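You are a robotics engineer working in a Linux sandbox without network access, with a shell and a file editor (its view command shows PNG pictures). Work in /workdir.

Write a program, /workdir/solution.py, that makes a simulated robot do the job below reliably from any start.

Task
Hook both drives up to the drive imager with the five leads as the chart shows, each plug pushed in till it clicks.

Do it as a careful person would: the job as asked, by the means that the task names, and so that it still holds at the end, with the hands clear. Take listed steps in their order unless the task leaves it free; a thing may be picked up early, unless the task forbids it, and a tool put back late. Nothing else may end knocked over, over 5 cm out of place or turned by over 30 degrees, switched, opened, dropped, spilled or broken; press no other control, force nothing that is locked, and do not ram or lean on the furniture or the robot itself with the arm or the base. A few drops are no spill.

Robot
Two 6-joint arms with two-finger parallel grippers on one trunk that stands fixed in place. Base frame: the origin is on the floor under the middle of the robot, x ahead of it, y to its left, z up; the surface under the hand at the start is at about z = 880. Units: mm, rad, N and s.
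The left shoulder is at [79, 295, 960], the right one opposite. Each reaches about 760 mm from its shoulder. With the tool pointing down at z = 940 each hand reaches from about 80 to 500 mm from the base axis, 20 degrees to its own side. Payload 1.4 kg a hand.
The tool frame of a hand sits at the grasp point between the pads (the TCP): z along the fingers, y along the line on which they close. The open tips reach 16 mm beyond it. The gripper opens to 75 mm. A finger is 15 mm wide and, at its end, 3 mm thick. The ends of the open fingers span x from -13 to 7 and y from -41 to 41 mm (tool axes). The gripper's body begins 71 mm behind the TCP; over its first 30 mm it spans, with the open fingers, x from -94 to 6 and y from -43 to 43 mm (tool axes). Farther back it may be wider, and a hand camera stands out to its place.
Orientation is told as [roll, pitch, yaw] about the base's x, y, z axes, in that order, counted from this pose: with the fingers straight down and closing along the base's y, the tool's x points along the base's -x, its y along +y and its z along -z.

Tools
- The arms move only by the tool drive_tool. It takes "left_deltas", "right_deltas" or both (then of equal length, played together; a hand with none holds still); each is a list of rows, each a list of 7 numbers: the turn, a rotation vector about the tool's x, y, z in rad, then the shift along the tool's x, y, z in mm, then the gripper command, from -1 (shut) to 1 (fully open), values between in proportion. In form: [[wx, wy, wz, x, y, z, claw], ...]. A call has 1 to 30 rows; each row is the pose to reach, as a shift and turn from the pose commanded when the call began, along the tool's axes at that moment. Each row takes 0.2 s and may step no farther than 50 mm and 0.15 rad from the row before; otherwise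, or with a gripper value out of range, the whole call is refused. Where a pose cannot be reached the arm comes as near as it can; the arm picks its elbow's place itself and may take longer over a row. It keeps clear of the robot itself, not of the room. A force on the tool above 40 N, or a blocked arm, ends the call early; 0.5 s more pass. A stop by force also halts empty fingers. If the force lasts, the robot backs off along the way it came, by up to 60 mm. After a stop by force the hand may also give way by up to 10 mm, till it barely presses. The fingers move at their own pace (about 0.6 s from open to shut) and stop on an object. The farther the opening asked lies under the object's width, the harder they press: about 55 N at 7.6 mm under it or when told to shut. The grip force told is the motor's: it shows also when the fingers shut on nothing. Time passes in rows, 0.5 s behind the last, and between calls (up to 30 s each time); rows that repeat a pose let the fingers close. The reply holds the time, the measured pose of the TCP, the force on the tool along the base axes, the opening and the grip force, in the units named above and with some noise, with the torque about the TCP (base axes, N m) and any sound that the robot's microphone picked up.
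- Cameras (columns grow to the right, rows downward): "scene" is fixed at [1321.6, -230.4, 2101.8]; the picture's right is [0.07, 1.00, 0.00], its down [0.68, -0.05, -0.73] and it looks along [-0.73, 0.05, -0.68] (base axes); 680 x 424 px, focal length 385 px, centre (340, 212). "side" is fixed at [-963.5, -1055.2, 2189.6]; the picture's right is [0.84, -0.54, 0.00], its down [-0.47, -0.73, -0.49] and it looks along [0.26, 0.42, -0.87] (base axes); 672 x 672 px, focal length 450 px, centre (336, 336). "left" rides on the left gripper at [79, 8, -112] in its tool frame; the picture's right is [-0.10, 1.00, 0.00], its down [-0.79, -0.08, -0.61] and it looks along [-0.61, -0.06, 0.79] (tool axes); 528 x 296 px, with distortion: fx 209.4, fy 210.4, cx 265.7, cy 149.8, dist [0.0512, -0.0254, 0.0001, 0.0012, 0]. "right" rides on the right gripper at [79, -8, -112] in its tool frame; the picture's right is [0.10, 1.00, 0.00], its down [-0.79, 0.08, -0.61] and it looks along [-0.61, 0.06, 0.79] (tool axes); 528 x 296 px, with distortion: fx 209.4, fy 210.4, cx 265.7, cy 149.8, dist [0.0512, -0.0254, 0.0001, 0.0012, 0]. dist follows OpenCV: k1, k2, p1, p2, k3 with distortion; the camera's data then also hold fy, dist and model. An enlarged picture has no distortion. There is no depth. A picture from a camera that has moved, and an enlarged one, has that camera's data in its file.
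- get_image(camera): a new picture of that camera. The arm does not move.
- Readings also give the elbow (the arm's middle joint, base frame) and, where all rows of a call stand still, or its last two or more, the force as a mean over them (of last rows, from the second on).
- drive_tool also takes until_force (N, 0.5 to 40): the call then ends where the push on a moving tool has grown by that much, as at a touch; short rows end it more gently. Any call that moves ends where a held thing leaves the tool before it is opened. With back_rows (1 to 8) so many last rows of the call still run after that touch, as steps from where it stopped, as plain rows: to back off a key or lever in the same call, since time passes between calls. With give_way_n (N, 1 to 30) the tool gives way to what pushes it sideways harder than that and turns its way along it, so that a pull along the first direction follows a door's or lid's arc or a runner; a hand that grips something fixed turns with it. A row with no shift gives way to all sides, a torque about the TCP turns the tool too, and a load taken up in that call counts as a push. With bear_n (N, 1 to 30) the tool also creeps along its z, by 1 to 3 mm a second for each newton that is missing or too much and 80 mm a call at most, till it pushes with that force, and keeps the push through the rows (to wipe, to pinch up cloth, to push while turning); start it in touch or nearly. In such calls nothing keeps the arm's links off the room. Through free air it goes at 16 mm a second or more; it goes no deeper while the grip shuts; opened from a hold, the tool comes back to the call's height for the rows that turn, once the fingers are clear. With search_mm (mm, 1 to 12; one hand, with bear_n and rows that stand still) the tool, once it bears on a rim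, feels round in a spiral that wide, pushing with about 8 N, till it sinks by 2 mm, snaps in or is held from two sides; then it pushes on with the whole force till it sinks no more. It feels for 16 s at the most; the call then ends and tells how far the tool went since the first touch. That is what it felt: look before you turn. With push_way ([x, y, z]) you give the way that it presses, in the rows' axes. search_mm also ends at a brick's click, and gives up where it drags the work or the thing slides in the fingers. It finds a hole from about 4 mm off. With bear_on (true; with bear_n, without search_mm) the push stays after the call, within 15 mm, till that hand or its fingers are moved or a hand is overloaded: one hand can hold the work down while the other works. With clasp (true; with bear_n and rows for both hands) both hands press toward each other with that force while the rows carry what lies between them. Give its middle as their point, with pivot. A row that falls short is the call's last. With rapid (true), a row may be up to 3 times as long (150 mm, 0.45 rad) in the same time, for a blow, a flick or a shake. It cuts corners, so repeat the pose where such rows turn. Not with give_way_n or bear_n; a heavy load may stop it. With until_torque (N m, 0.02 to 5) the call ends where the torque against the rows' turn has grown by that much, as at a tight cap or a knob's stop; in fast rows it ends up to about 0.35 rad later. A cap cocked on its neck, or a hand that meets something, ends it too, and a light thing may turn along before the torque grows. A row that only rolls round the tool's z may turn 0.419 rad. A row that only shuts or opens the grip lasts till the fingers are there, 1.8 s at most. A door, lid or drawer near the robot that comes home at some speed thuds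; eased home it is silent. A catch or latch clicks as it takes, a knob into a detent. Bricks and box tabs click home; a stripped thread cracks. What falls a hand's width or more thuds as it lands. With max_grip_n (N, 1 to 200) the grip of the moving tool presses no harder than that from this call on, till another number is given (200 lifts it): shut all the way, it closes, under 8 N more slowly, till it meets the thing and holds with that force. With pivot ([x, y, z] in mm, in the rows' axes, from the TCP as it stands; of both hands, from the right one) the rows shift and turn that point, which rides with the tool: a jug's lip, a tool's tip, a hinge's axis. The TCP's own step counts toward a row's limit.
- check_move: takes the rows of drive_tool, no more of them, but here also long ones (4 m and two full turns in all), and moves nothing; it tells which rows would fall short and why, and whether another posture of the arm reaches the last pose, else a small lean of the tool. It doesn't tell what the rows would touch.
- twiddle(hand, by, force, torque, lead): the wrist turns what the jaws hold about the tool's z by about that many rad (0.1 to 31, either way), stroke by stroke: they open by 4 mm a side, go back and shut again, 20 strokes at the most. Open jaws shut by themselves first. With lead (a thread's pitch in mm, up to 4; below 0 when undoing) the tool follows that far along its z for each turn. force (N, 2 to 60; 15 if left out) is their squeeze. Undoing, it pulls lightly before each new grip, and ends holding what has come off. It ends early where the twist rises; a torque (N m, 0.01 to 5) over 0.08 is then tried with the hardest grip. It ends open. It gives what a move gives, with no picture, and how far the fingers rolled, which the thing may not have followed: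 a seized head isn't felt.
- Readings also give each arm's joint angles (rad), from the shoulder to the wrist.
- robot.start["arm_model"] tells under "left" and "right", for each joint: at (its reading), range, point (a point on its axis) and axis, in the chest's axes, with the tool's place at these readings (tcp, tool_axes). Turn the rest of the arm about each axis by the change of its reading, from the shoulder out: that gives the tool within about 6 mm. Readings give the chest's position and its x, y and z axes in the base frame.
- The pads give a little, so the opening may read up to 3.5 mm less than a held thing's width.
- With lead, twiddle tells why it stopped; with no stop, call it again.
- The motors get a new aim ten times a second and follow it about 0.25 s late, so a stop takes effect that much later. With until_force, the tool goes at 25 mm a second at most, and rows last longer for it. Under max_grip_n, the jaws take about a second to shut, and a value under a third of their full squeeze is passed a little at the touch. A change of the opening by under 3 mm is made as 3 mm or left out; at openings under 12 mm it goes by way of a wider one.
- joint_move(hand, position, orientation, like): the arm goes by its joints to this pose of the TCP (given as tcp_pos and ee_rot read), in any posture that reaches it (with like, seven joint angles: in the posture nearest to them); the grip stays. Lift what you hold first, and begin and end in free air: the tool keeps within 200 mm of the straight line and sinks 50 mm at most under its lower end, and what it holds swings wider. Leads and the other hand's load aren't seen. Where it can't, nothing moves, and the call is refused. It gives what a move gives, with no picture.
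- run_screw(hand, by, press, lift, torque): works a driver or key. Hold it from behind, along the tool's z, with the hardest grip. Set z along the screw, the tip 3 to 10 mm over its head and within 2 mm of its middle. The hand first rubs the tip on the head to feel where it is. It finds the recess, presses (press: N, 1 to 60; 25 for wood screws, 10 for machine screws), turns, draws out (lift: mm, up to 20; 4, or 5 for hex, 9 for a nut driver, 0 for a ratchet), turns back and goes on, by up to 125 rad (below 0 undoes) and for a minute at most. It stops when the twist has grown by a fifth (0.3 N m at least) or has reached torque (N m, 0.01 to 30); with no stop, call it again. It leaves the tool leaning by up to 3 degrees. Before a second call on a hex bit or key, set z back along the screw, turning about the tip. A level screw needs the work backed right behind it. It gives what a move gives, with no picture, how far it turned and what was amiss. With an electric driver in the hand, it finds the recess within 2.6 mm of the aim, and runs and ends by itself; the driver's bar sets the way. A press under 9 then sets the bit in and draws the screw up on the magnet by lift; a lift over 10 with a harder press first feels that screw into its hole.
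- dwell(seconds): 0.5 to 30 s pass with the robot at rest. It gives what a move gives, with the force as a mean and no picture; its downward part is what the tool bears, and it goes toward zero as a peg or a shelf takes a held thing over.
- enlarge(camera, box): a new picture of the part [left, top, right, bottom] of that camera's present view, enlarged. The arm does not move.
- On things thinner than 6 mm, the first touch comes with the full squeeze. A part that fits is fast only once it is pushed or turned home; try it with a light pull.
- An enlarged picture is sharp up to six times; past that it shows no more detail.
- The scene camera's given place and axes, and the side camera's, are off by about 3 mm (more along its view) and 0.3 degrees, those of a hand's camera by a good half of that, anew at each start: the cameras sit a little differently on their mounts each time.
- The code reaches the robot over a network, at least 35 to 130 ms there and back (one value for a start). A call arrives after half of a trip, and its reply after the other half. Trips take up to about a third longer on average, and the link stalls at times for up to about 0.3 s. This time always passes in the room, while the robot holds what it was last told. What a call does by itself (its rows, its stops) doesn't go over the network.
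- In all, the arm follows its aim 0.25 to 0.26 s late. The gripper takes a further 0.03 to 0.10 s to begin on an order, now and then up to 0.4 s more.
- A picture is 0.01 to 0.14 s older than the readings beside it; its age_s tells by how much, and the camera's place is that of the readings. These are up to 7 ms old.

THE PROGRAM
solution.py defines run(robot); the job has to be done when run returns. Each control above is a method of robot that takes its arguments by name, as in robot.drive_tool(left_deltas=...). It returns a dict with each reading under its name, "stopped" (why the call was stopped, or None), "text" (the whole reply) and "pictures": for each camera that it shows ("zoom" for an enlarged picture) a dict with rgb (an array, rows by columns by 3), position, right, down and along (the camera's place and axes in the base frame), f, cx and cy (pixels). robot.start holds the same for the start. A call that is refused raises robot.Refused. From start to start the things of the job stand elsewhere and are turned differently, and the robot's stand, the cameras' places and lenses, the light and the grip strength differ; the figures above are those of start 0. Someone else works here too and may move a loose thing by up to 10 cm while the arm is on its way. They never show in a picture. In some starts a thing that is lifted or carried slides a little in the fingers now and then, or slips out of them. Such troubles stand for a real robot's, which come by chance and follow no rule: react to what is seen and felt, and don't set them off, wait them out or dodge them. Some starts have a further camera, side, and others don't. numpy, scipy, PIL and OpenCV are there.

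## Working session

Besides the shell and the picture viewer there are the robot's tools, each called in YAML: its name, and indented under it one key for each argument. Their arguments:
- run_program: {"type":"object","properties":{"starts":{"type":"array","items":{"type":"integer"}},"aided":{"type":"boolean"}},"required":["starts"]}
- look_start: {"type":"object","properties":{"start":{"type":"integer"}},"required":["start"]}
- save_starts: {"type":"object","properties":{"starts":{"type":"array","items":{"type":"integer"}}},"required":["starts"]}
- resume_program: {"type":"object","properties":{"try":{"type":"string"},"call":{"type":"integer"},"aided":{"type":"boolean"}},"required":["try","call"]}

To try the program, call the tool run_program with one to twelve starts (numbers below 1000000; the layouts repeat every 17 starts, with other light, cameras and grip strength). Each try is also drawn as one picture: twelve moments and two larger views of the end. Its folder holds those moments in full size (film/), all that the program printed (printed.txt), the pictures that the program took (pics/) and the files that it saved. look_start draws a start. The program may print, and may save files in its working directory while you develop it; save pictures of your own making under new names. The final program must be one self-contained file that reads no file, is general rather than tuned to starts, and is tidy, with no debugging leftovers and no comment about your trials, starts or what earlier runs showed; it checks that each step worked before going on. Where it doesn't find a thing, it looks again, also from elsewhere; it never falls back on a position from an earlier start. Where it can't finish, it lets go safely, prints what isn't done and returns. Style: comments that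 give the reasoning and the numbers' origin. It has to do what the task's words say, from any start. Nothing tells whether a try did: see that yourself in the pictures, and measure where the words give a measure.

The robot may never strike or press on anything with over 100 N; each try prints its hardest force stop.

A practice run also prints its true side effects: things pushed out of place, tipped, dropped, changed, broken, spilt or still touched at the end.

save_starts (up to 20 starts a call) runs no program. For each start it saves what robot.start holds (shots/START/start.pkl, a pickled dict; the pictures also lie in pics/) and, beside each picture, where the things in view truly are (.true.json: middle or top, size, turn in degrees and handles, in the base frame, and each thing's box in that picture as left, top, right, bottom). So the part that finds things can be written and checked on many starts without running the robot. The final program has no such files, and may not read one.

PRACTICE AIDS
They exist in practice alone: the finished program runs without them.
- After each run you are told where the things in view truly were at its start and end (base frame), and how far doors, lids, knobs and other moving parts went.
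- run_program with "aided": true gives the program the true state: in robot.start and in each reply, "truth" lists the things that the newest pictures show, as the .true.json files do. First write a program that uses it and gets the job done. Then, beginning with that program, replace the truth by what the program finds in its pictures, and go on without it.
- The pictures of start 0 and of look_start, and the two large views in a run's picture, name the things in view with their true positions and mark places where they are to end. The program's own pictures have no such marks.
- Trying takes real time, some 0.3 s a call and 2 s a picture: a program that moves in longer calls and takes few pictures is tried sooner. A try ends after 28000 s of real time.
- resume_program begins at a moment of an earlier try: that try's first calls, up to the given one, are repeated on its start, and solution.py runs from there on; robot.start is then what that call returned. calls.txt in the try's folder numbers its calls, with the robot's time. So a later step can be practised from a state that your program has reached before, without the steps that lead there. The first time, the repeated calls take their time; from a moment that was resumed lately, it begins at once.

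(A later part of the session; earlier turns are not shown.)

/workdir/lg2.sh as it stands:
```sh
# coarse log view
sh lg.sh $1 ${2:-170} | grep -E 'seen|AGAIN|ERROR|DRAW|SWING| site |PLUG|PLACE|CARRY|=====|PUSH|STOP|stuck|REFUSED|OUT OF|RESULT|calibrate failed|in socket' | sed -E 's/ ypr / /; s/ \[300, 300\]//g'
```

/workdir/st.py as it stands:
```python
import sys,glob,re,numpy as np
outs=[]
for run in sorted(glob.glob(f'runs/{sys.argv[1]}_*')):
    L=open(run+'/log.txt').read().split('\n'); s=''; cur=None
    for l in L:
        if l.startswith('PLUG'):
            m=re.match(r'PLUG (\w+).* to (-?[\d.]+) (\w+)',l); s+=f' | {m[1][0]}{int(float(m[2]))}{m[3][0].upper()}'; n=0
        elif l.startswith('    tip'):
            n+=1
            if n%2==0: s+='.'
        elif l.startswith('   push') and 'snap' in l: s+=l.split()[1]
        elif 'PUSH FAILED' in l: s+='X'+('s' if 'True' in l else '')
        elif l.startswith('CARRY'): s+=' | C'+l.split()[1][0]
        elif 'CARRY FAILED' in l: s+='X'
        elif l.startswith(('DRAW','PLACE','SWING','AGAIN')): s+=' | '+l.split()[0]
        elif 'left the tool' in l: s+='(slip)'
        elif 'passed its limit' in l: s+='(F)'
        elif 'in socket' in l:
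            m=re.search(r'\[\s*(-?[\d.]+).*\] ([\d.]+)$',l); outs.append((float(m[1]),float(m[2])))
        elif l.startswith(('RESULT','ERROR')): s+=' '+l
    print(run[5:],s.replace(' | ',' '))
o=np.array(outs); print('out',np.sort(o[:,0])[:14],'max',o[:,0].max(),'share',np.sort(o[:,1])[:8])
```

run_program:
  starts: [34,37,38,39,42,43,44,46,47,49,50,53]

```text
start 34: the program ran to its end; ended at 659 s after 461 calls; force stops 1, the hardest at 40 N; side effects: none; picture: runs/030_start34/film.png
truly, at the start (base frame, mm): red data lead middle [343.0, -98.0, 743.0]; red data plug middle [401.0, -21.0, 745.0], turned -54.0 degrees; red data plug middle [434.0, -66.0, 745.0], turned -54.0 degrees; yellow power lead middle [353.0, 335.0, 743.0]; yellow power plug middle [445.0, 365.0, 745.0], turned -89.0 degrees; yellow power plug middle [446.0, 309.0, 745.0], turned -89.0 degrees; green serial lead middle [287.0, 84.0, 743.0]; green serial plug middle [383.0, 95.0, 745.0], turned -100.0 degrees; green serial plug middle [373.0, 40.0, 745.0], turned -100.0 degrees; yellow power lead middle [618.0, -260.0, 743.0]; yellow power plug middle [686.0, -191.0, 745.0], turned -61.0 degrees; yellow power plug middle [713.0, -240.0, 745.0], turned -61.0 degrees; blue data lead middle [309.0, 179.0, 743.0]; blue data plug middle [401.0, 209.0, 745.0], turned -89.0 degrees; blue data plug middle [402.0, 153.0, 745.0], turned -89.0 degrees
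truly, at the end (base frame, mm): red data lead middle [382.0, 192.0, 758.0]; red data plug middle [466.0, 275.0, 776.0], turned -89.0 degrees; red data plug middle [466.0, 108.0, 776.0], turned -91.0 degrees; yellow power lead middle [382.0, 233.0, 759.0]; yellow power plug middle [466.0, 314.0, 776.0], turned -90.0 degrees; yellow power plug middle [466.0, 155.0, 776.0], turned -90.0 degrees; green serial lead middle [384.0, 155.0, 757.0]; green serial plug middle [466.0, 242.0, 776.0], turned -90.0 degrees; green serial plug middle [466.0, 68.0, 775.0], turned -90.0 degrees; yellow power lead middle [379.0, -50.0, 758.0]; yellow power plug middle [466.0, 20.0, 775.0], turned -90.0 degrees; yellow power plug middle [466.0, -120.0, 775.0], turned -90.0 degrees; blue data lead middle [378.0, -95.0, 759.0]; blue data plug middle [466.0, -27.0, 775.0], turned -89.0 degrees; blue data plug middle [466.0, -164.0, 776.0], turned -90.0 degrees; laser printer plug middle [630.0, -483.0, 1000.0], turned 0.0 degrees
All ten plugs are home.

start 37: the program ran to its end; ended at 774 s after 554 calls; force stops 0; side effects: none; picture: runs/030_start37/film.png
truly, at the start (base frame, mm): red data lead middle [364.0, -42.0, 743.0]; red data plug middle [460.0, -49.0, 745.0], turned -111.0 degrees; red data plug middle [439.0, -102.0, 745.0], turned -111.0 degrees; yellow power lead middle [639.0, 427.0, 743.0]; yellow power plug middle [735.0, 420.0, 745.0], turned -110.0 degrees; yellow power plug middle [716.0, 368.0, 745.0], turned -110.0 degrees; green serial lead middle [358.0, 73.0, 744.0]; green serial plug middle [455.0, 75.0, 746.0], turned -106.0 degrees; green serial plug middle [438.0, 21.0, 745.0], turned -105.0 degrees; yellow power lead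 middle [676.0, -359.0, 742.0]; yellow power plug middle [736.0, -283.0, 745.0], turned -55.0 degrees; yellow power plug middle [768.0, -329.0, 745.0], turned -55.0 degrees; blue data lead middle [388.0, 104.0, 743.0]; blue data plug middle [447.0, 178.0, 745.0], turned -60.0 degrees; blue data plug middle [484.0, 132.0, 745.0], turned -57.0 degrees; laser printer cord middle [634.0, -566.0, 937.0]
truly, at the end (base frame, mm): red data lead middle [432.0, 191.0, 759.0]; red data plug middle [516.0, 275.0, 776.0], turned -90.0 degrees; red data plug middle [516.0, 108.0, 776.0], turned -91.0 degrees; yellow power lead middle [431.0, 234.0, 759.0]; yellow power plug middle [516.0, 314.0, 776.0], turned -90.0 degrees; yellow power plug middle [516.0, 155.0, 776.0], turned -90.0 degrees; green serial lead middle [434.0, 155.0, 758.0]; green serial plug middle [516.0, 242.0, 776.0], turned -90.0 degrees; green serial plug middle [514.0, 68.0, 776.0], turned -91.0 degrees; yellow power lead middle [428.0, -51.0, 761.0]; yellow power plug middle [516.0, 20.0, 776.0], turned -90.0 degrees; yellow power plug middle [516.0, -120.0, 776.0], turned -90.0 degrees; blue data lead middle [428.0, -95.0, 761.0]; blue data plug middle [516.0, -27.0, 776.0], turned -90.0 degrees; blue data plug middle [516.0, -164.0, 776.0], turned -91.0 degrees
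All ten plugs are home.

start 38: the program ran to its end; ended at 655 s after 459 calls; force stops 0; side effects: none; picture: runs/030_start38/film.png
truly, at the start (base frame, mm): red data lead middle [333.0, -168.0, 743.0]; red data plug middle [406.0, -105.0, 745.0], turned -66.0 degrees; red data plug middle [428.0, -156.0, 745.0], turned -66.0 degrees; yellow power lead middle [431.0, 407.0, 743.0]; yellow power plug middle [527.0, 398.0, 745.0], turned -112.0 degrees; yellow power plug middle [506.0, 346.0, 745.0], turned -112.0 degrees; green serial lead middle [297.0, -6.0, 743.0]; green serial plug middle [368.0, 59.0, 745.0], turned -64.0 degrees; green serial plug middle [393.0, 9.0, 745.0], turned -64.0 degrees; yellow power lead middle [353.0, -267.0, 743.0]; yellow power plug middle [434.0, -215.0, 745.0], turned -74.0 degrees; yellow power plug middle [449.0, -268.0, 745.0], turned -74.0 degrees; blue data lead middle [281.0, 162.0, 743.0]; blue data plug middle [378.0, 169.0, 745.0], turned -103.0 degrees; blue data plug middle [366.0, 115.0, 745.0], turned -103.0 degrees
truly, at the end (base frame, mm): red data lead middle [382.0, 142.0, 758.0]; red data plug middle [466.0, 225.0, 776.0], turned -90.0 degrees; red data plug middle [466.0, 58.0, 776.0], turned -92.0 degrees; yellow power lead middle [381.0, 183.0, 760.0]; yellow power plug middle [466.0, 264.0, 776.0], turned -90.0 degrees; yellow power plug middle [466.0, 105.0, 776.0], turned -91.0 degrees; green serial lead middle [384.0, 104.0, 757.0]; green serial plug middle [466.0, 192.0, 776.0], turned -89.0 degrees; green serial plug middle [466.0, 18.0, 776.0], turned -90.0 degrees; yellow power lead middle [379.0, -100.0, 758.0]; yellow power plug middle [465.0, -30.0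, 776.0], turned -90.0 degrees; yellow power plug middle [466.0, -170.0, 775.0], turned -90.0 degrees; blue data lead middle [377.0, -145.0, 759.0]; blue data plug middle [465.0, -78.0, 775.0], turned -89.0 degrees; blue data plug middle [466.0, -214.0, 775.0], turned -90.0 degrees; plug-in power module middle [320.0, 573.0, 763.0], turned -90.0 degrees
All ten plugs are home.

start 39: the program ran to its end; ended at 765 s after 581 calls; force stops 0; side effects: none; picture: runs/030_start39/film.png
truly, at the start (base frame, mm): red data lead middle [304.0, -79.0, 743.0]; red data plug middle [400.0, -95.0, 745.0], turned -115.0 degrees; red data plug middle [375.0, -141.0, 745.0], turned -115.0 degrees; yellow power lead middle [401.0, 318.0, 743.0]; yellow power plug middle [475.0, 380.0, 745.0], turned -67.0 degrees; yellow power plug middle [497.0, 329.0, 745.0], turned -67.0 degrees; green serial lead middle [312.0, -8.0, 768.0]; green serial plug middle [392.0, 18.0, 746.0], turned -42.0 degrees; green serial plug middle [404.0, -30.0, 749.0], turned -15.0 degrees; yellow power lead middle [630.0, -330.0, 743.0]; yellow power plug middle [674.0, -238.0, 745.0], turned -70.0 degrees; yellow power plug middle [693.0, -291.0, 745.0], turned -70.0 degrees; blue data lead middle [336.0, 96.0, 743.0]; blue data plug middle [432.0, 105.0, 745.0], turned -101.0 degrees; blue data plug middle [421.0, 50.0, 745.0], turned -101.0 degrees
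truly, at the end (base frame, mm): red data lead middle [382.0, 92.0, 760.0]; red data plug middle [466.0, 175.0, 776.0], turned -90.0 degrees; red data plug middle [466.0, 8.0, 776.0], turned -91.0 degrees; yellow power lead middle [380.0, 134.0, 760.0]; yellow power plug middle [466.0, 214.0, 775.0], turned -90.0 degrees; yellow power plug middle [466.0, 55.0, 776.0], turned -90.0 degrees; green serial lead middle [383.0, 55.0, 759.0]; green serial plug middle [466.0, 142.0, 776.0], turned -90.0 degrees; green serial plug middle [466.0, -32.0, 776.0], turned -91.0 degrees; yellow power lead middle [388.0, -173.0, 759.0]; yellow power plug middle [466.0, -80.0, 776.0], turned -90.0 degrees; yellow power plug middle [466.0, -220.0, 775.0], turned -90.0 degrees; blue data lead middle [378.0, -195.0, 758.0]; blue data plug middle [466.0, -127.0, 776.0], turned -90.0 degrees; blue data plug middle [465.0, -264.0, 776.0], turned -89.0 degrees; plug-in power module middle [320.0, 523.0, 763.0], turned -90.0 degrees
All ten plugs are home.

start 42: the program ran to its end; ended at 586 s after 447 calls; force stops 0; side effects: none; picture: runs/030_start42/film.png
truly, at the start (base frame, mm): red data lead middle [285.0, -96.0, 743.0]; red data plug middle [380.0, -84.0, 745.0], turned -100.0 degrees; red data plug middle [371.0, -139.0, 745.0], turned -100.0 degrees; yellow power lead middle [393.0, 377.0, 743.0]; yellow power plug middle [465.0, 442.0, 745.0], turned -65.0 degrees; yellow power plug middle [489.0, 391.0, 745.0], turned -65.0 degrees; green serial lead middle [309.0, 32.0, 743.0]; green serial plug middle [403.0, 49.0, 745.0], turned -96.0 degrees; green serial plug middle [397.0, -6.0, 745.0], turned -96.0 degrees; yellow power lead middle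 [495.0, -385.0, 743.0]; yellow power plug middle [565.0, -318.0, 745.0], turned -63.0 degrees; yellow power plug middle [590.0, -367.0, 745.0], turned -63.0 degrees; blue data lead middle [297.0, 144.0, 743.0]; blue data plug middle [392.0, 158.0, 745.0], turned -99.0 degrees; blue data plug middle [384.0, 103.0, 745.0], turned -99.0 degrees; plug-in power module middle [320.0, 573.0, 763.0], turned -90.0 degrees
truly, at the end (base frame, mm): red data lead middle [383.0, 141.0, 759.0]; red data plug middle [466.0, 225.0, 776.0], turned -90.0 degrees; red data plug middle [466.0, 58.0, 776.0], turned -91.0 degrees; yellow power lead middle [380.0, 184.0, 760.0]; yellow power plug middle [466.0, 264.0, 775.0], turned -90.0 degrees; yellow power plug middle [466.0, 105.0, 775.0], turned -90.0 degrees; green serial lead middle [384.0, 105.0, 758.0]; green serial plug middle [466.0, 192.0, 776.0], turned -90.0 degrees; green serial plug middle [466.0, 18.0, 776.0], turned -91.0 degrees; yellow power lead middle [379.0, -100.0, 759.0]; yellow power plug middle [466.0, -30.0, 776.0], turned -90.0 degrees; yellow power plug middle [466.0, -170.0, 776.0], turned -90.0 degrees; blue data lead middle [378.0, -144.0, 759.0]; blue data plug middle [466.0, -77.0, 776.0], turned -89.0 degrees; blue data plug middle [466.0, -214.0, 775.0], turned -91.0 degrees; plug-in power module middle [320.0, 573.0, 763.0], turned -90.0 degrees
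All ten plugs are home.

start 43: the program ran to its end; ended at 1184 s after 913 calls; force stops 0; side effects: none; picture: runs/030_start43/film.png
truly, at the start (base frame, mm): red data lead middle [260.0, -65.0, 743.0]; red data plug middle [355.0, -46.0, 745.0], turned -96.0 degrees; red data plug middle [350.0, -101.0, 745.0], turned -95.0 degrees; yellow power lead middle [386.0, 374.0, 743.0]; yellow power plug middle [470.0, 421.0, 745.0], turned -78.0 degrees; yellow power plug middle [482.0, 367.0, 745.0], turned -78.0 degrees; green serial lead middle [341.0, 2.0, 743.0]; green serial plug middle [430.0, 31.0, 745.0], turned -84.0 degrees; green serial plug middle [436.0, -24.0, 745.0], turned -84.0 degrees; yellow power lead middle [409.0, -343.0, 743.0]; yellow power plug middle [501.0, -313.0, 745.0], turned -89.0 degrees; yellow power plug middle [502.0, -369.0, 745.0], turned -89.0 degrees; blue data lead middle [322.0, 135.0, 743.0]; blue data plug middle [418.0, 139.0, 745.0], turned -104.0 degrees; blue data plug middle [405.0, 85.0, 745.0], turned -104.0 degrees
truly, at the end (base frame, mm): red data lead middle [209.0, 257.0, 623.0]; red data plug middle [270.0, 231.0, 749.0], turned -101.0 degrees; red data plug middle [202.0, 242.0, 456.0], turned 85.0 degrees; yellow power lead middle [381.0, 184.0, 759.0]; yellow power plug middle [466.0, 264.0, 776.0], turned -90.0 degrees; yellow power plug middle [466.0, 105.0, 776.0], turned -91.0 degrees; green serial lead middle [384.0, 108.0, 757.0]; green serial plug middle [466.0, 192.0, 776.0], turned -90.0 degrees; green serial plug middle [466.0, 18.0, 775.0], turned -91.0 degrees; yellow power lead middle [379.0, -101.0, 758.0]; yellow power plug middle [466.0, -30.0, 776.0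], turned -89.0 degrees; yellow power plug middle [466.0, -170.0, 775.0], turned -91.0 degrees; blue data lead middle [378.0, -146.0, 759.0]; blue data plug middle [466.0, -78.0, 776.0], turned -89.0 degrees; blue data plug middle [466.0, -214.0, 775.0], turned -90.0 degrees; plug-in power module middle [320.0, 573.0, 763.0], turned -90.0 degrees
Not done: the red lead is not in the source data socket.
Not done: the red lead is not in the imager source data socket.

start 44: the program ran to its end; ended at 706 s after 488 calls; force stops 1, the hardest at 40 N; side effects: none; picture: runs/030_start44/film.png
truly, at the start (base frame, mm): red data lead middle [313.0, -162.0, 743.0]; red data plug middle [401.0, -122.0, 745.0], turned -82.0 degrees; red data plug middle [409.0, -177.0, 745.0], turned -82.0 degrees; yellow power lead middle [457.0, 339.0, 743.0]; yellow power plug middle [552.0, 354.0, 745.0], turned -98.0 degrees; yellow power plug middle [545.0, 299.0, 745.0], turned -98.0 degrees; green serial lead middle [344.0, -50.0, 743.0]; green serial plug middle [433.0, -14.0, 745.0], turned -84.0 degrees; green serial plug middle [438.0, -69.0, 745.0], turned -84.0 degrees; yellow power lead middle [650.0, -325.0, 743.0]; yellow power plug middle [747.0, -295.0, 745.0], turned -118.0 degrees; yellow power plug middle [721.0, -345.0, 745.0], turned -118.0 degrees; blue data lead middle [381.0, 152.0, 743.0]; blue data plug middle [478.0, 147.0, 745.0], turned -110.0 degrees; blue data plug middle [459.0, 94.0, 745.0], turned -110.0 degrees; plug-in power module middle [370.0, 523.0, 763.0], turned -90.0 degrees
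truly, at the end (base frame, mm): red data lead middle [432.0, 91.0, 760.0]; red data plug middle [516.0, 175.0, 776.0], turned -89.0 degrees; red data plug middle [516.0, 8.0, 776.0], turned -91.0 degrees; yellow power lead middle [431.0, 134.0, 760.0]; yellow power plug middle [516.0, 214.0, 775.0], turned -90.0 degrees; yellow power plug middle [516.0, 55.0, 776.0], turned -91.0 degrees; green serial lead middle [434.0, 54.0, 758.0]; green serial plug middle [516.0, 142.0, 775.0], turned -90.0 degrees; green serial plug middle [516.0, -32.0, 776.0], turned -91.0 degrees; yellow power lead middle [439.0, -127.0, 762.0]; yellow power plug middle [516.0, -220.0, 776.0], turned 89.0 degrees; yellow power plug middle [516.0, -80.0, 776.0], turned 90.0 degrees; blue data lead middle [427.0, -195.0, 761.0]; blue data plug middle [514.0, -128.0, 775.0], turned -89.0 degrees; blue data plug middle [516.0, -264.0, 776.0], turned -90.0 degrees; plug-in power module middle [370.0, 523.0, 763.0], turned -90.0 degrees
All ten plugs are home.

start 46: the program ran to its end; ended at 629 s after 463 calls; force stops 0; side effects: none; picture: runs/030_start46/film.png
truly, at the start (base frame, mm): red data lead middle [321.0, -119.0, 743.0]; red data plug middle [393.0, -54.0, 745.0], turned -65.0 degrees; red data plug middle [417.0, -105.0, 745.0], turned -65.0 degrees; yellow power lead middle [580.0, 410.0, 743.0]; yellow power plug middle [674.0, 390.0, 745.0], turned -119.0 degrees; yellow power plug middle [647.0, 341.0, 745.0], turned -119.0 degrees; green serial lead middle [339.0, 31.0, 743.0]; green serial plug middle [434.0, 43.0, 745.0], turned -99.0 degrees; green serial plug middle [425.0, -12.0, 745.0], turned -99.0 degrees; yellow power lead middle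 [361.0, -298.0, 743.0]; yellow power plug middle [439.0, -241.0, 745.0], turned -70.0 degrees; yellow power plug middle [458.0, -293.0, 745.0], turned -70.0 degrees; blue data lead middle [308.0, 128.0, 743.0]; blue data plug middle [395.0, 170.0, 745.0], turned -81.0 degrees; blue data plug middle [404.0, 114.0, 745.0], turned -81.0 degrees
truly, at the end (base frame, mm): red data lead middle [383.0, 141.0, 759.0]; red data plug middle [466.0, 224.0, 776.0], turned -89.0 degrees; red data plug middle [466.0, 58.0, 776.0], turned -91.0 degrees; yellow power lead middle [381.0, 185.0, 759.0]; yellow power plug middle [466.0, 264.0, 776.0], turned -90.0 degrees; yellow power plug middle [466.0, 105.0, 776.0], turned -91.0 degrees; green serial lead middle [384.0, 105.0, 758.0]; green serial plug middle [466.0, 192.0, 776.0], turned -90.0 degrees; green serial plug middle [466.0, 18.0, 776.0], turned -91.0 degrees; yellow power lead middle [379.0, -101.0, 758.0]; yellow power plug middle [466.0, -30.0, 776.0], turned -90.0 degrees; yellow power plug middle [466.0, -170.0, 776.0], turned -90.0 degrees; blue data lead middle [378.0, -144.0, 759.0]; blue data plug middle [466.0, -77.0, 776.0], turned -90.0 degrees; blue data plug middle [466.0, -214.0, 776.0], turned -91.0 degrees; plug-in power module middle [320.0, 573.0, 763.0], turned -90.0 degrees
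All ten plugs are home.

start 47: the program ran to its end; ended at 685 s after 476 calls; force stops 0; side effects: none; picture: runs/030_start47/film.png
truly, at the start (base frame, mm): red data lead middle [316.0, -176.0, 743.0]; red data plug middle [409.0, -153.0, 745.0], turned -93.0 degrees; red data plug middle [406.0, -209.0, 745.0], turned -93.0 degrees; yellow power lead middle [631.0, 270.0, 743.0]; yellow power plug middle [713.0, 238.0, 745.0], turned -113.0 degrees; yellow power plug middle [691.0, 187.0, 745.0], turned -113.0 degrees; green serial lead middle [297.0, -45.0, 743.0]; green serial plug middle [393.0, -33.0, 745.0], turned -99.0 degrees; green serial plug middle [383.0, -88.0, 745.0], turned -100.0 degrees; yellow power lead middle [411.0, -402.0, 743.0]; yellow power plug middle [496.0, -357.0, 745.0], turned -79.0 degrees; yellow power plug middle [507.0, -412.0, 745.0], turned -79.0 degrees; blue data lead middle [338.0, 34.0, 743.0]; blue data plug middle [431.0, 60.0, 745.0], turned -90.0 degrees; blue data plug middle [430.0, 4.0, 745.0], turned -91.0 degrees; laser printer cord middle [584.0, -666.0, 937.0]
truly, at the end (base frame, mm): red data lead middle [382.0, 91.0, 759.0]; red data plug middle [466.0, 175.0, 776.0], turned -90.0 degrees; red data plug middle [466.0, 8.0, 776.0], turned -91.0 degrees; yellow power lead middle [382.0, 146.0, 760.0]; yellow power plug middle [466.0, 214.0, 776.0], turned -91.0 degrees; yellow power plug middle [466.0, 55.0, 776.0], turned -90.0 degrees; green serial lead middle [384.0, 54.0, 757.0]; green serial plug middle [466.0, 142.0, 776.0], turned -90.0 degrees; green serial plug middle [466.0, -32.0, 776.0], turned -90.0 degrees; yellow power lead middle [379.0, -151.0, 758.0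]; yellow power plug middle [466.0, -80.0, 776.0], turned -89.0 degrees; yellow power plug middle [465.0, -220.0, 776.0], turned -90.0 degrees; blue data lead middle [378.0, -195.0, 761.0]; blue data plug middle [466.0, -127.0, 776.0], turned -89.0 degrees; blue data plug middle [466.0, -264.0, 776.0], turned -91.0 degrees; plug-in power module middle [320.0, 523.0, 763.0], turned -90.0 degrees
All ten plugs are home.

start 49: the program ran to its end; ended at 755 s after 562 calls; force stops 2, the hardest at 48 N; side effects: none; picture: runs/030_start49/film.png
truly, at the start (base frame, mm): red data lead middle [289.0, 91.0, 744.0]; red data plug middle [384.0, 114.0, 746.0], turned -93.0 degrees; red data plug middle [378.0, 58.0, 745.0], turned -92.0 degrees; yellow power lead middle [615.0, 457.0, 743.0]; yellow power plug middle [708.0, 482.0, 745.0], turned -92.0 degrees; yellow power plug middle [707.0, 426.0, 745.0], turned -92.0 degrees; green serial lead middle [355.0, 107.0, 743.0]; green serial plug middle [440.0, 151.0, 745.0], turned -79.0 degrees; green serial plug middle [451.0, 96.0, 745.0], turned -79.0 degrees; yellow power lead middle [438.0, -264.0, 743.0]; yellow power plug middle [527.0, -226.0, 745.0], turned -83.0 degrees; yellow power plug middle [533.0, -281.0, 745.0], turned -83.0 degrees; blue data lead middle [391.0, 277.0, 743.0]; blue data plug middle [477.0, 321.0, 745.0], turned -79.0 degrees; blue data plug middle [487.0, 266.0, 745.0], turned -79.0 degrees; plug-in power module middle [370.0, 673.0, 763.0], turned -90.0 degrees
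truly, at the end (base frame, mm): red data lead middle [433.0, 244.0, 759.0]; red data plug middle [516.0, 325.0, 776.0], turned -90.0 degrees; red data plug middle [516.0, 158.0, 776.0], turned -91.0 degrees; yellow power lead middle [432.0, 284.0, 759.0]; yellow power plug middle [516.0, 364.0, 776.0], turned -90.0 degrees; yellow power plug middle [516.0, 205.0, 776.0], turned -91.0 degrees; green serial lead middle [434.0, 205.0, 757.0]; green serial plug middle [516.0, 292.0, 776.0], turned -90.0 degrees; green serial plug middle [516.0, 118.0, 775.0], turned -90.0 degrees; yellow power lead middle [430.0, -3.0, 761.0]; yellow power plug middle [516.0, 69.0, 776.0], turned -89.0 degrees; yellow power plug middle [515.0, -70.0, 776.0], turned -91.0 degrees; blue data lead middle [428.0, -45.0, 759.0]; blue data plug middle [516.0, 22.0, 776.0], turned -89.0 degrees; blue data plug middle [516.0, -114.0, 776.0], turned -90.0 degrees
All ten plugs are home.

start 50: the program ran to its end; ended at 802 s after 548 calls; force stops 0; side effects: none; picture: runs/030_start50/film.png
truly, at the start (base frame, mm): red data lead middle [252.0, -16.0, 743.0]; red data plug middle [346.0, 6.0, 745.0], turned -94.0 degrees; red data plug middle [343.0, -50.0, 745.0], turned -94.0 degrees; yellow power lead middle [352.0, 465.0, 743.0]; yellow power plug middle [449.0, 471.0, 745.0], turned -104.0 degrees; yellow power plug middle [436.0, 416.0, 745.0], turned -104.0 degrees; green serial lead middle [339.0, 67.0, 743.0]; green serial plug middle [435.0, 93.0, 745.0], turned -95.0 degrees; green serial plug middle [431.0, 38.0, 745.0], turned -95.0 degrees; yellow power lead middle [392.0, -338.0, 743.0]; yellow power plug middle [457.0, -267.0, 745.0],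 turned -59.0 degrees; yellow power plug middle [486.0, -315.0, 745.0], turned -59.0 degrees; blue data lead middle [236.0, 94.0, 742.0]; blue data plug middle [327.0, 122.0, 745.0], turned -90.0 degrees; blue data plug middle [329.0, 66.0, 746.0], turned -91.0 degrees
truly, at the end (base frame, mm): red data lead middle [382.0, 188.0, 761.0]; red data plug middle [466.0, 275.0, 776.0], turned -89.0 degrees; red data plug middle [466.0, 108.0, 776.0], turned -90.0 degrees; yellow power lead middle [381.0, 234.0, 761.0]; yellow power plug middle [466.0, 314.0, 775.0], turned -90.0 degrees; yellow power plug middle [466.0, 155.0, 776.0], turned -90.0 degrees; green serial lead middle [383.0, 153.0, 757.0]; green serial plug middle [466.0, 242.0, 775.0], turned -90.0 degrees; green serial plug middle [465.0, 68.0, 775.0], turned -91.0 degrees; yellow power lead middle [377.0, -49.0, 762.0]; yellow power plug middle [466.0, 20.0, 775.0], turned -89.0 degrees; yellow power plug middle [465.0, -119.0, 776.0], turned -92.0 degrees; blue data lead middle [378.0, -95.0, 765.0]; blue data plug middle [466.0, -164.0, 775.0], turned 90.0 degrees; blue data plug middle [466.0, -27.0, 775.0], turned 90.0 degrees; laser printer cord middle [584.0, -566.0, 937.0]
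All ten plugs are home.

start 53: the program ran to its end; ended at 700 s after 493 calls; force stops 0; side effects: none; picture: runs/030_start53/film.png
truly, at the start (base frame, mm): red data lead middle [400.0, -205.0, 743.0]; red data plug middle [495.0, -220.0, 745.0], turned -116.0 degrees; red data plug middle [471.0, -271.0, 745.0], turned -116.0 degrees; yellow power lead middle [520.0, 244.0, 743.0]; yellow power plug middle [601.0, 297.0, 745.0], turned -74.0 degrees; yellow power plug middle [616.0, 243.0, 745.0], turned -74.0 degrees; green serial lead middle [378.0, -95.0, 743.0]; green serial plug middle [460.0, -44.0, 745.0], turned -75.0 degrees; green serial plug middle [474.0, -99.0, 745.0], turned -75.0 degrees; yellow power lead middle [559.0, -458.0, 743.0]; yellow power plug middle [654.0, -437.0, 745.0], turned -94.0 degrees; yellow power plug middle [650.0, -493.0, 745.0], turned -94.0 degrees; blue data lead middle [358.0, 52.0, 743.0]; blue data plug middle [445.0, 94.0, 745.0], turned -81.0 degrees; blue data plug middle [454.0, 39.0, 745.0], turned -81.0 degrees; plug-in power module middle [370.0, 473.0, 763.0], turned -90.0 degrees
truly, at the end (base frame, mm): red data lead middle [432.0, 41.0, 759.0]; red data plug middle [516.0, 124.0, 776.0], turned -88.0 degrees; red data plug middle [516.0, -42.0, 776.0], turned -91.0 degrees; yellow power lead middle [431.0, 84.0, 760.0]; yellow power plug middle [516.0, 164.0, 776.0], turned -90.0 degrees; yellow power plug middle [516.0, 5.0, 776.0], turned -91.0 degrees; green serial lead middle [434.0, 4.0, 759.0]; green serial plug middle [516.0, 92.0, 776.0], turned -90.0 degrees; green serial plug middle [516.0, -82.0, 776.0], turned -90.0 degrees; yellow power lead middle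 [430.0, -200.0, 757.0]; yellow power plug middle [516.0, -130.0, 776.0], turned -89.0 degrees; yellow power plug middle [516.0, -270.0, 776.0], turned -90.0 degrees; blue data lead middle [428.0, -244.0, 760.0]; blue data plug middle [516.0, -177.0, 776.0], turned -89.0 degrees; blue data plug middle [516.0, -314.0, 776.0], turned -90.0 degrees; plug-in power module middle [370.0, 473.0, 763.0], turned -90.0 degrees
All ten plugs are home.
```

```bash
cd /workdir; python3 st.py 030
```

```text
030_start34  Cb g177L.(F)32 g3L.26 Cy Cy Cr r43L.18 r210L.18 y90L.26 y249L.32 Cy y-185R.32 y-45R.26 b-92R.18 b-229R b-229R.18 RESULT []
030_start37  Cg Cb g3L.26 g177L.26 Cr r43L.26 r210L.26 Cy y90L.32 y249L.32 CyX Cb Cy y-185R.32 y-45R.32 b-92R.18 b-229R.26 RESULT []
030_start38  Cr Cy Cb g3R..32 g177L.32 r43L.18 r210L....18 Cy y90L.32 y249L.26 y-185R...26 y-45R.26 b-92R.18 b-229R.18 RESULT []
030_start39  Cb Cy CgX CgX Cr g3L..Xs g3L..32 g177L.26 r43L..26 r210L.18 y90L.32 y249L.32 Cy y-45R...32 y-185R..26 b-92R.26 b-229R.26 RESULT []
030_start42  Cb g177L.26 g3L..32 Cr r43L.26 r210L.26 Cy y90L.26 y249L.32 Cy y-45R..32 y-185R..32 b-92R..18 b-229R.26 RESULT []
030_start43  Cb Cr Cr g177L.X g3L.X Cg g3L g3L.26 g177L.32 Cy y90L.32 y249L.32 Cy y-185R........X y-185R........X Cy y-185R.......26 y-45R.32 b-92R.18 b-229R.18 RESULT [(<<run_path>.Link object at 0x7fbcdd825bd0>, 'source data', 'empty'), (<<run_path>.Link object at 0x7fbcdd825bd0>, 'imager source data', 'empty')]
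030_start44  Cb g177LX g177L.26 g3L.18 Cr r43L.18 r210L.18 Cy y90L...26 y249L.32 Cy Cy y-185R.(F)32 y-45R.26 b-92R.18 b-229R.18 RESULT []
030_start46  Cr Cy Cb g177L..32 g3L..26 r43L..18 r210L.26 Cy y90L.32 y249L..26 y-185R.32 y-45R.26 b-92R.26 b-229R..32 RESULT []
030_start47  Cb g177L.32 g3L.32 Cr r43L..18 r210L r210L.18 Cy y90L.26 y249L.26 Cy Cb y-45R..32 y-185R..32 b-92R.26 b-229R.18 RESULT []
030_start49  Cr Cb Cr g3L.26 g177L.26 r43L.18 r210L.18 Cy y90L.32 y249L.26 CyX CyX CyX Cy y-45R.26 SWING y-185R..32 b-92R.26 b-229R.26 AGAIN(F)(F) RESULT []
030_start50  Cb g177L.32 g3L..26 Cr r43L.18 SWING PLACE r210L.18 y90L.32 y249L.26 Cy Cy Cb Cy y-45R.32 y-185R..26 b-92R.26 b-229R.18 RESULT []
030_start53  Cb g3R..26 g177L.26 Cy Cr r43L.18 r210L.18 y90L.32 y249L.32 CyX CyX Cy y-45R.32 y-185R.26 b-92R.26 b-229R..18 RESULT []
out [-6.7 -6.7 -6.7 -6.7 -6.7 -6.6 -6.6 -6.6 -6.6 -6.5 -6.5 -6.5 -3.5 -2.9] max 2.0 share [0.01 0.02 0.08 0.08 0.09 0.09 0.09 0.1 ]
```

```bash
cd /workdir && ls && wc -l src/*.py && cat lg3.sh && ls runs | tail -30
```

```text
b.sh
ba.py
ba0.pkl
ba1.pkl
ba2.py
cal.py
cs.py
dev.py
disp.py
ed.py
gv.py
lg.sh
lg2.sh
lg3.sh
lib.py
mont.py
pic.py
pics
ps.py
rp.py
rp2.py
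runs
sfm.pkl
sfm.py
shots
sol_024.py
sol_028.py
sol_030.py
solution.py
src
src_022
src_024
st.py
start0
t1.py
t2.py
t3.py
t4.py
t5.py
t6.py
t7.py
v
x1.py
x2.py
x3.py
x4.py
x5.py
x6.py
x7.py
x8.py
x_base.py
  111 src/a_geom.py
  158 src/b2_plug.py
  174 src/b3_plan.py
  216 src/b_view.py
  288 src/c_arm.py
  420 src/d_skill.py
   68 src/dbg.py
  419 src/e_job.py
 1854 total
# events only; 'seen' lines only for the named colour
sh lg2.sh $1 400 | grep -v 'in socket.*\[-\?0\.[0-9]* ' | awk -v c="${2:-none}" '/ seen /{n=split($0,a,"|"); s=$1; for(i=1;i<=n;i++) if(index(a[i],c)) {sub(/^[0-9]+ seen/,"",a[i]); s=s a[i]}; if(c!="none") print s; next} /PUSH OK/{next} {print}' | sed -E 's/ lean [0-9.]+//; s/stopped in row [0-9]+ //; s/\(the readings.*//; s/\.[0-9]+//g' | cut -c1-${3:-130}
024_start8
025_start0
026_start0
027_start0
028_start17
028_start18
028_start19
028_start22
028_start23
028_start24
028_start26
028_start27
028_start28
028_start30
028_start31
028_start33
029_start2
029_start9
030_start34
030_start37
030_start38
030_start39
030_start42
030_start43
030_start44
030_start46
030_start47
030_start49
030_start50
030_start53
```

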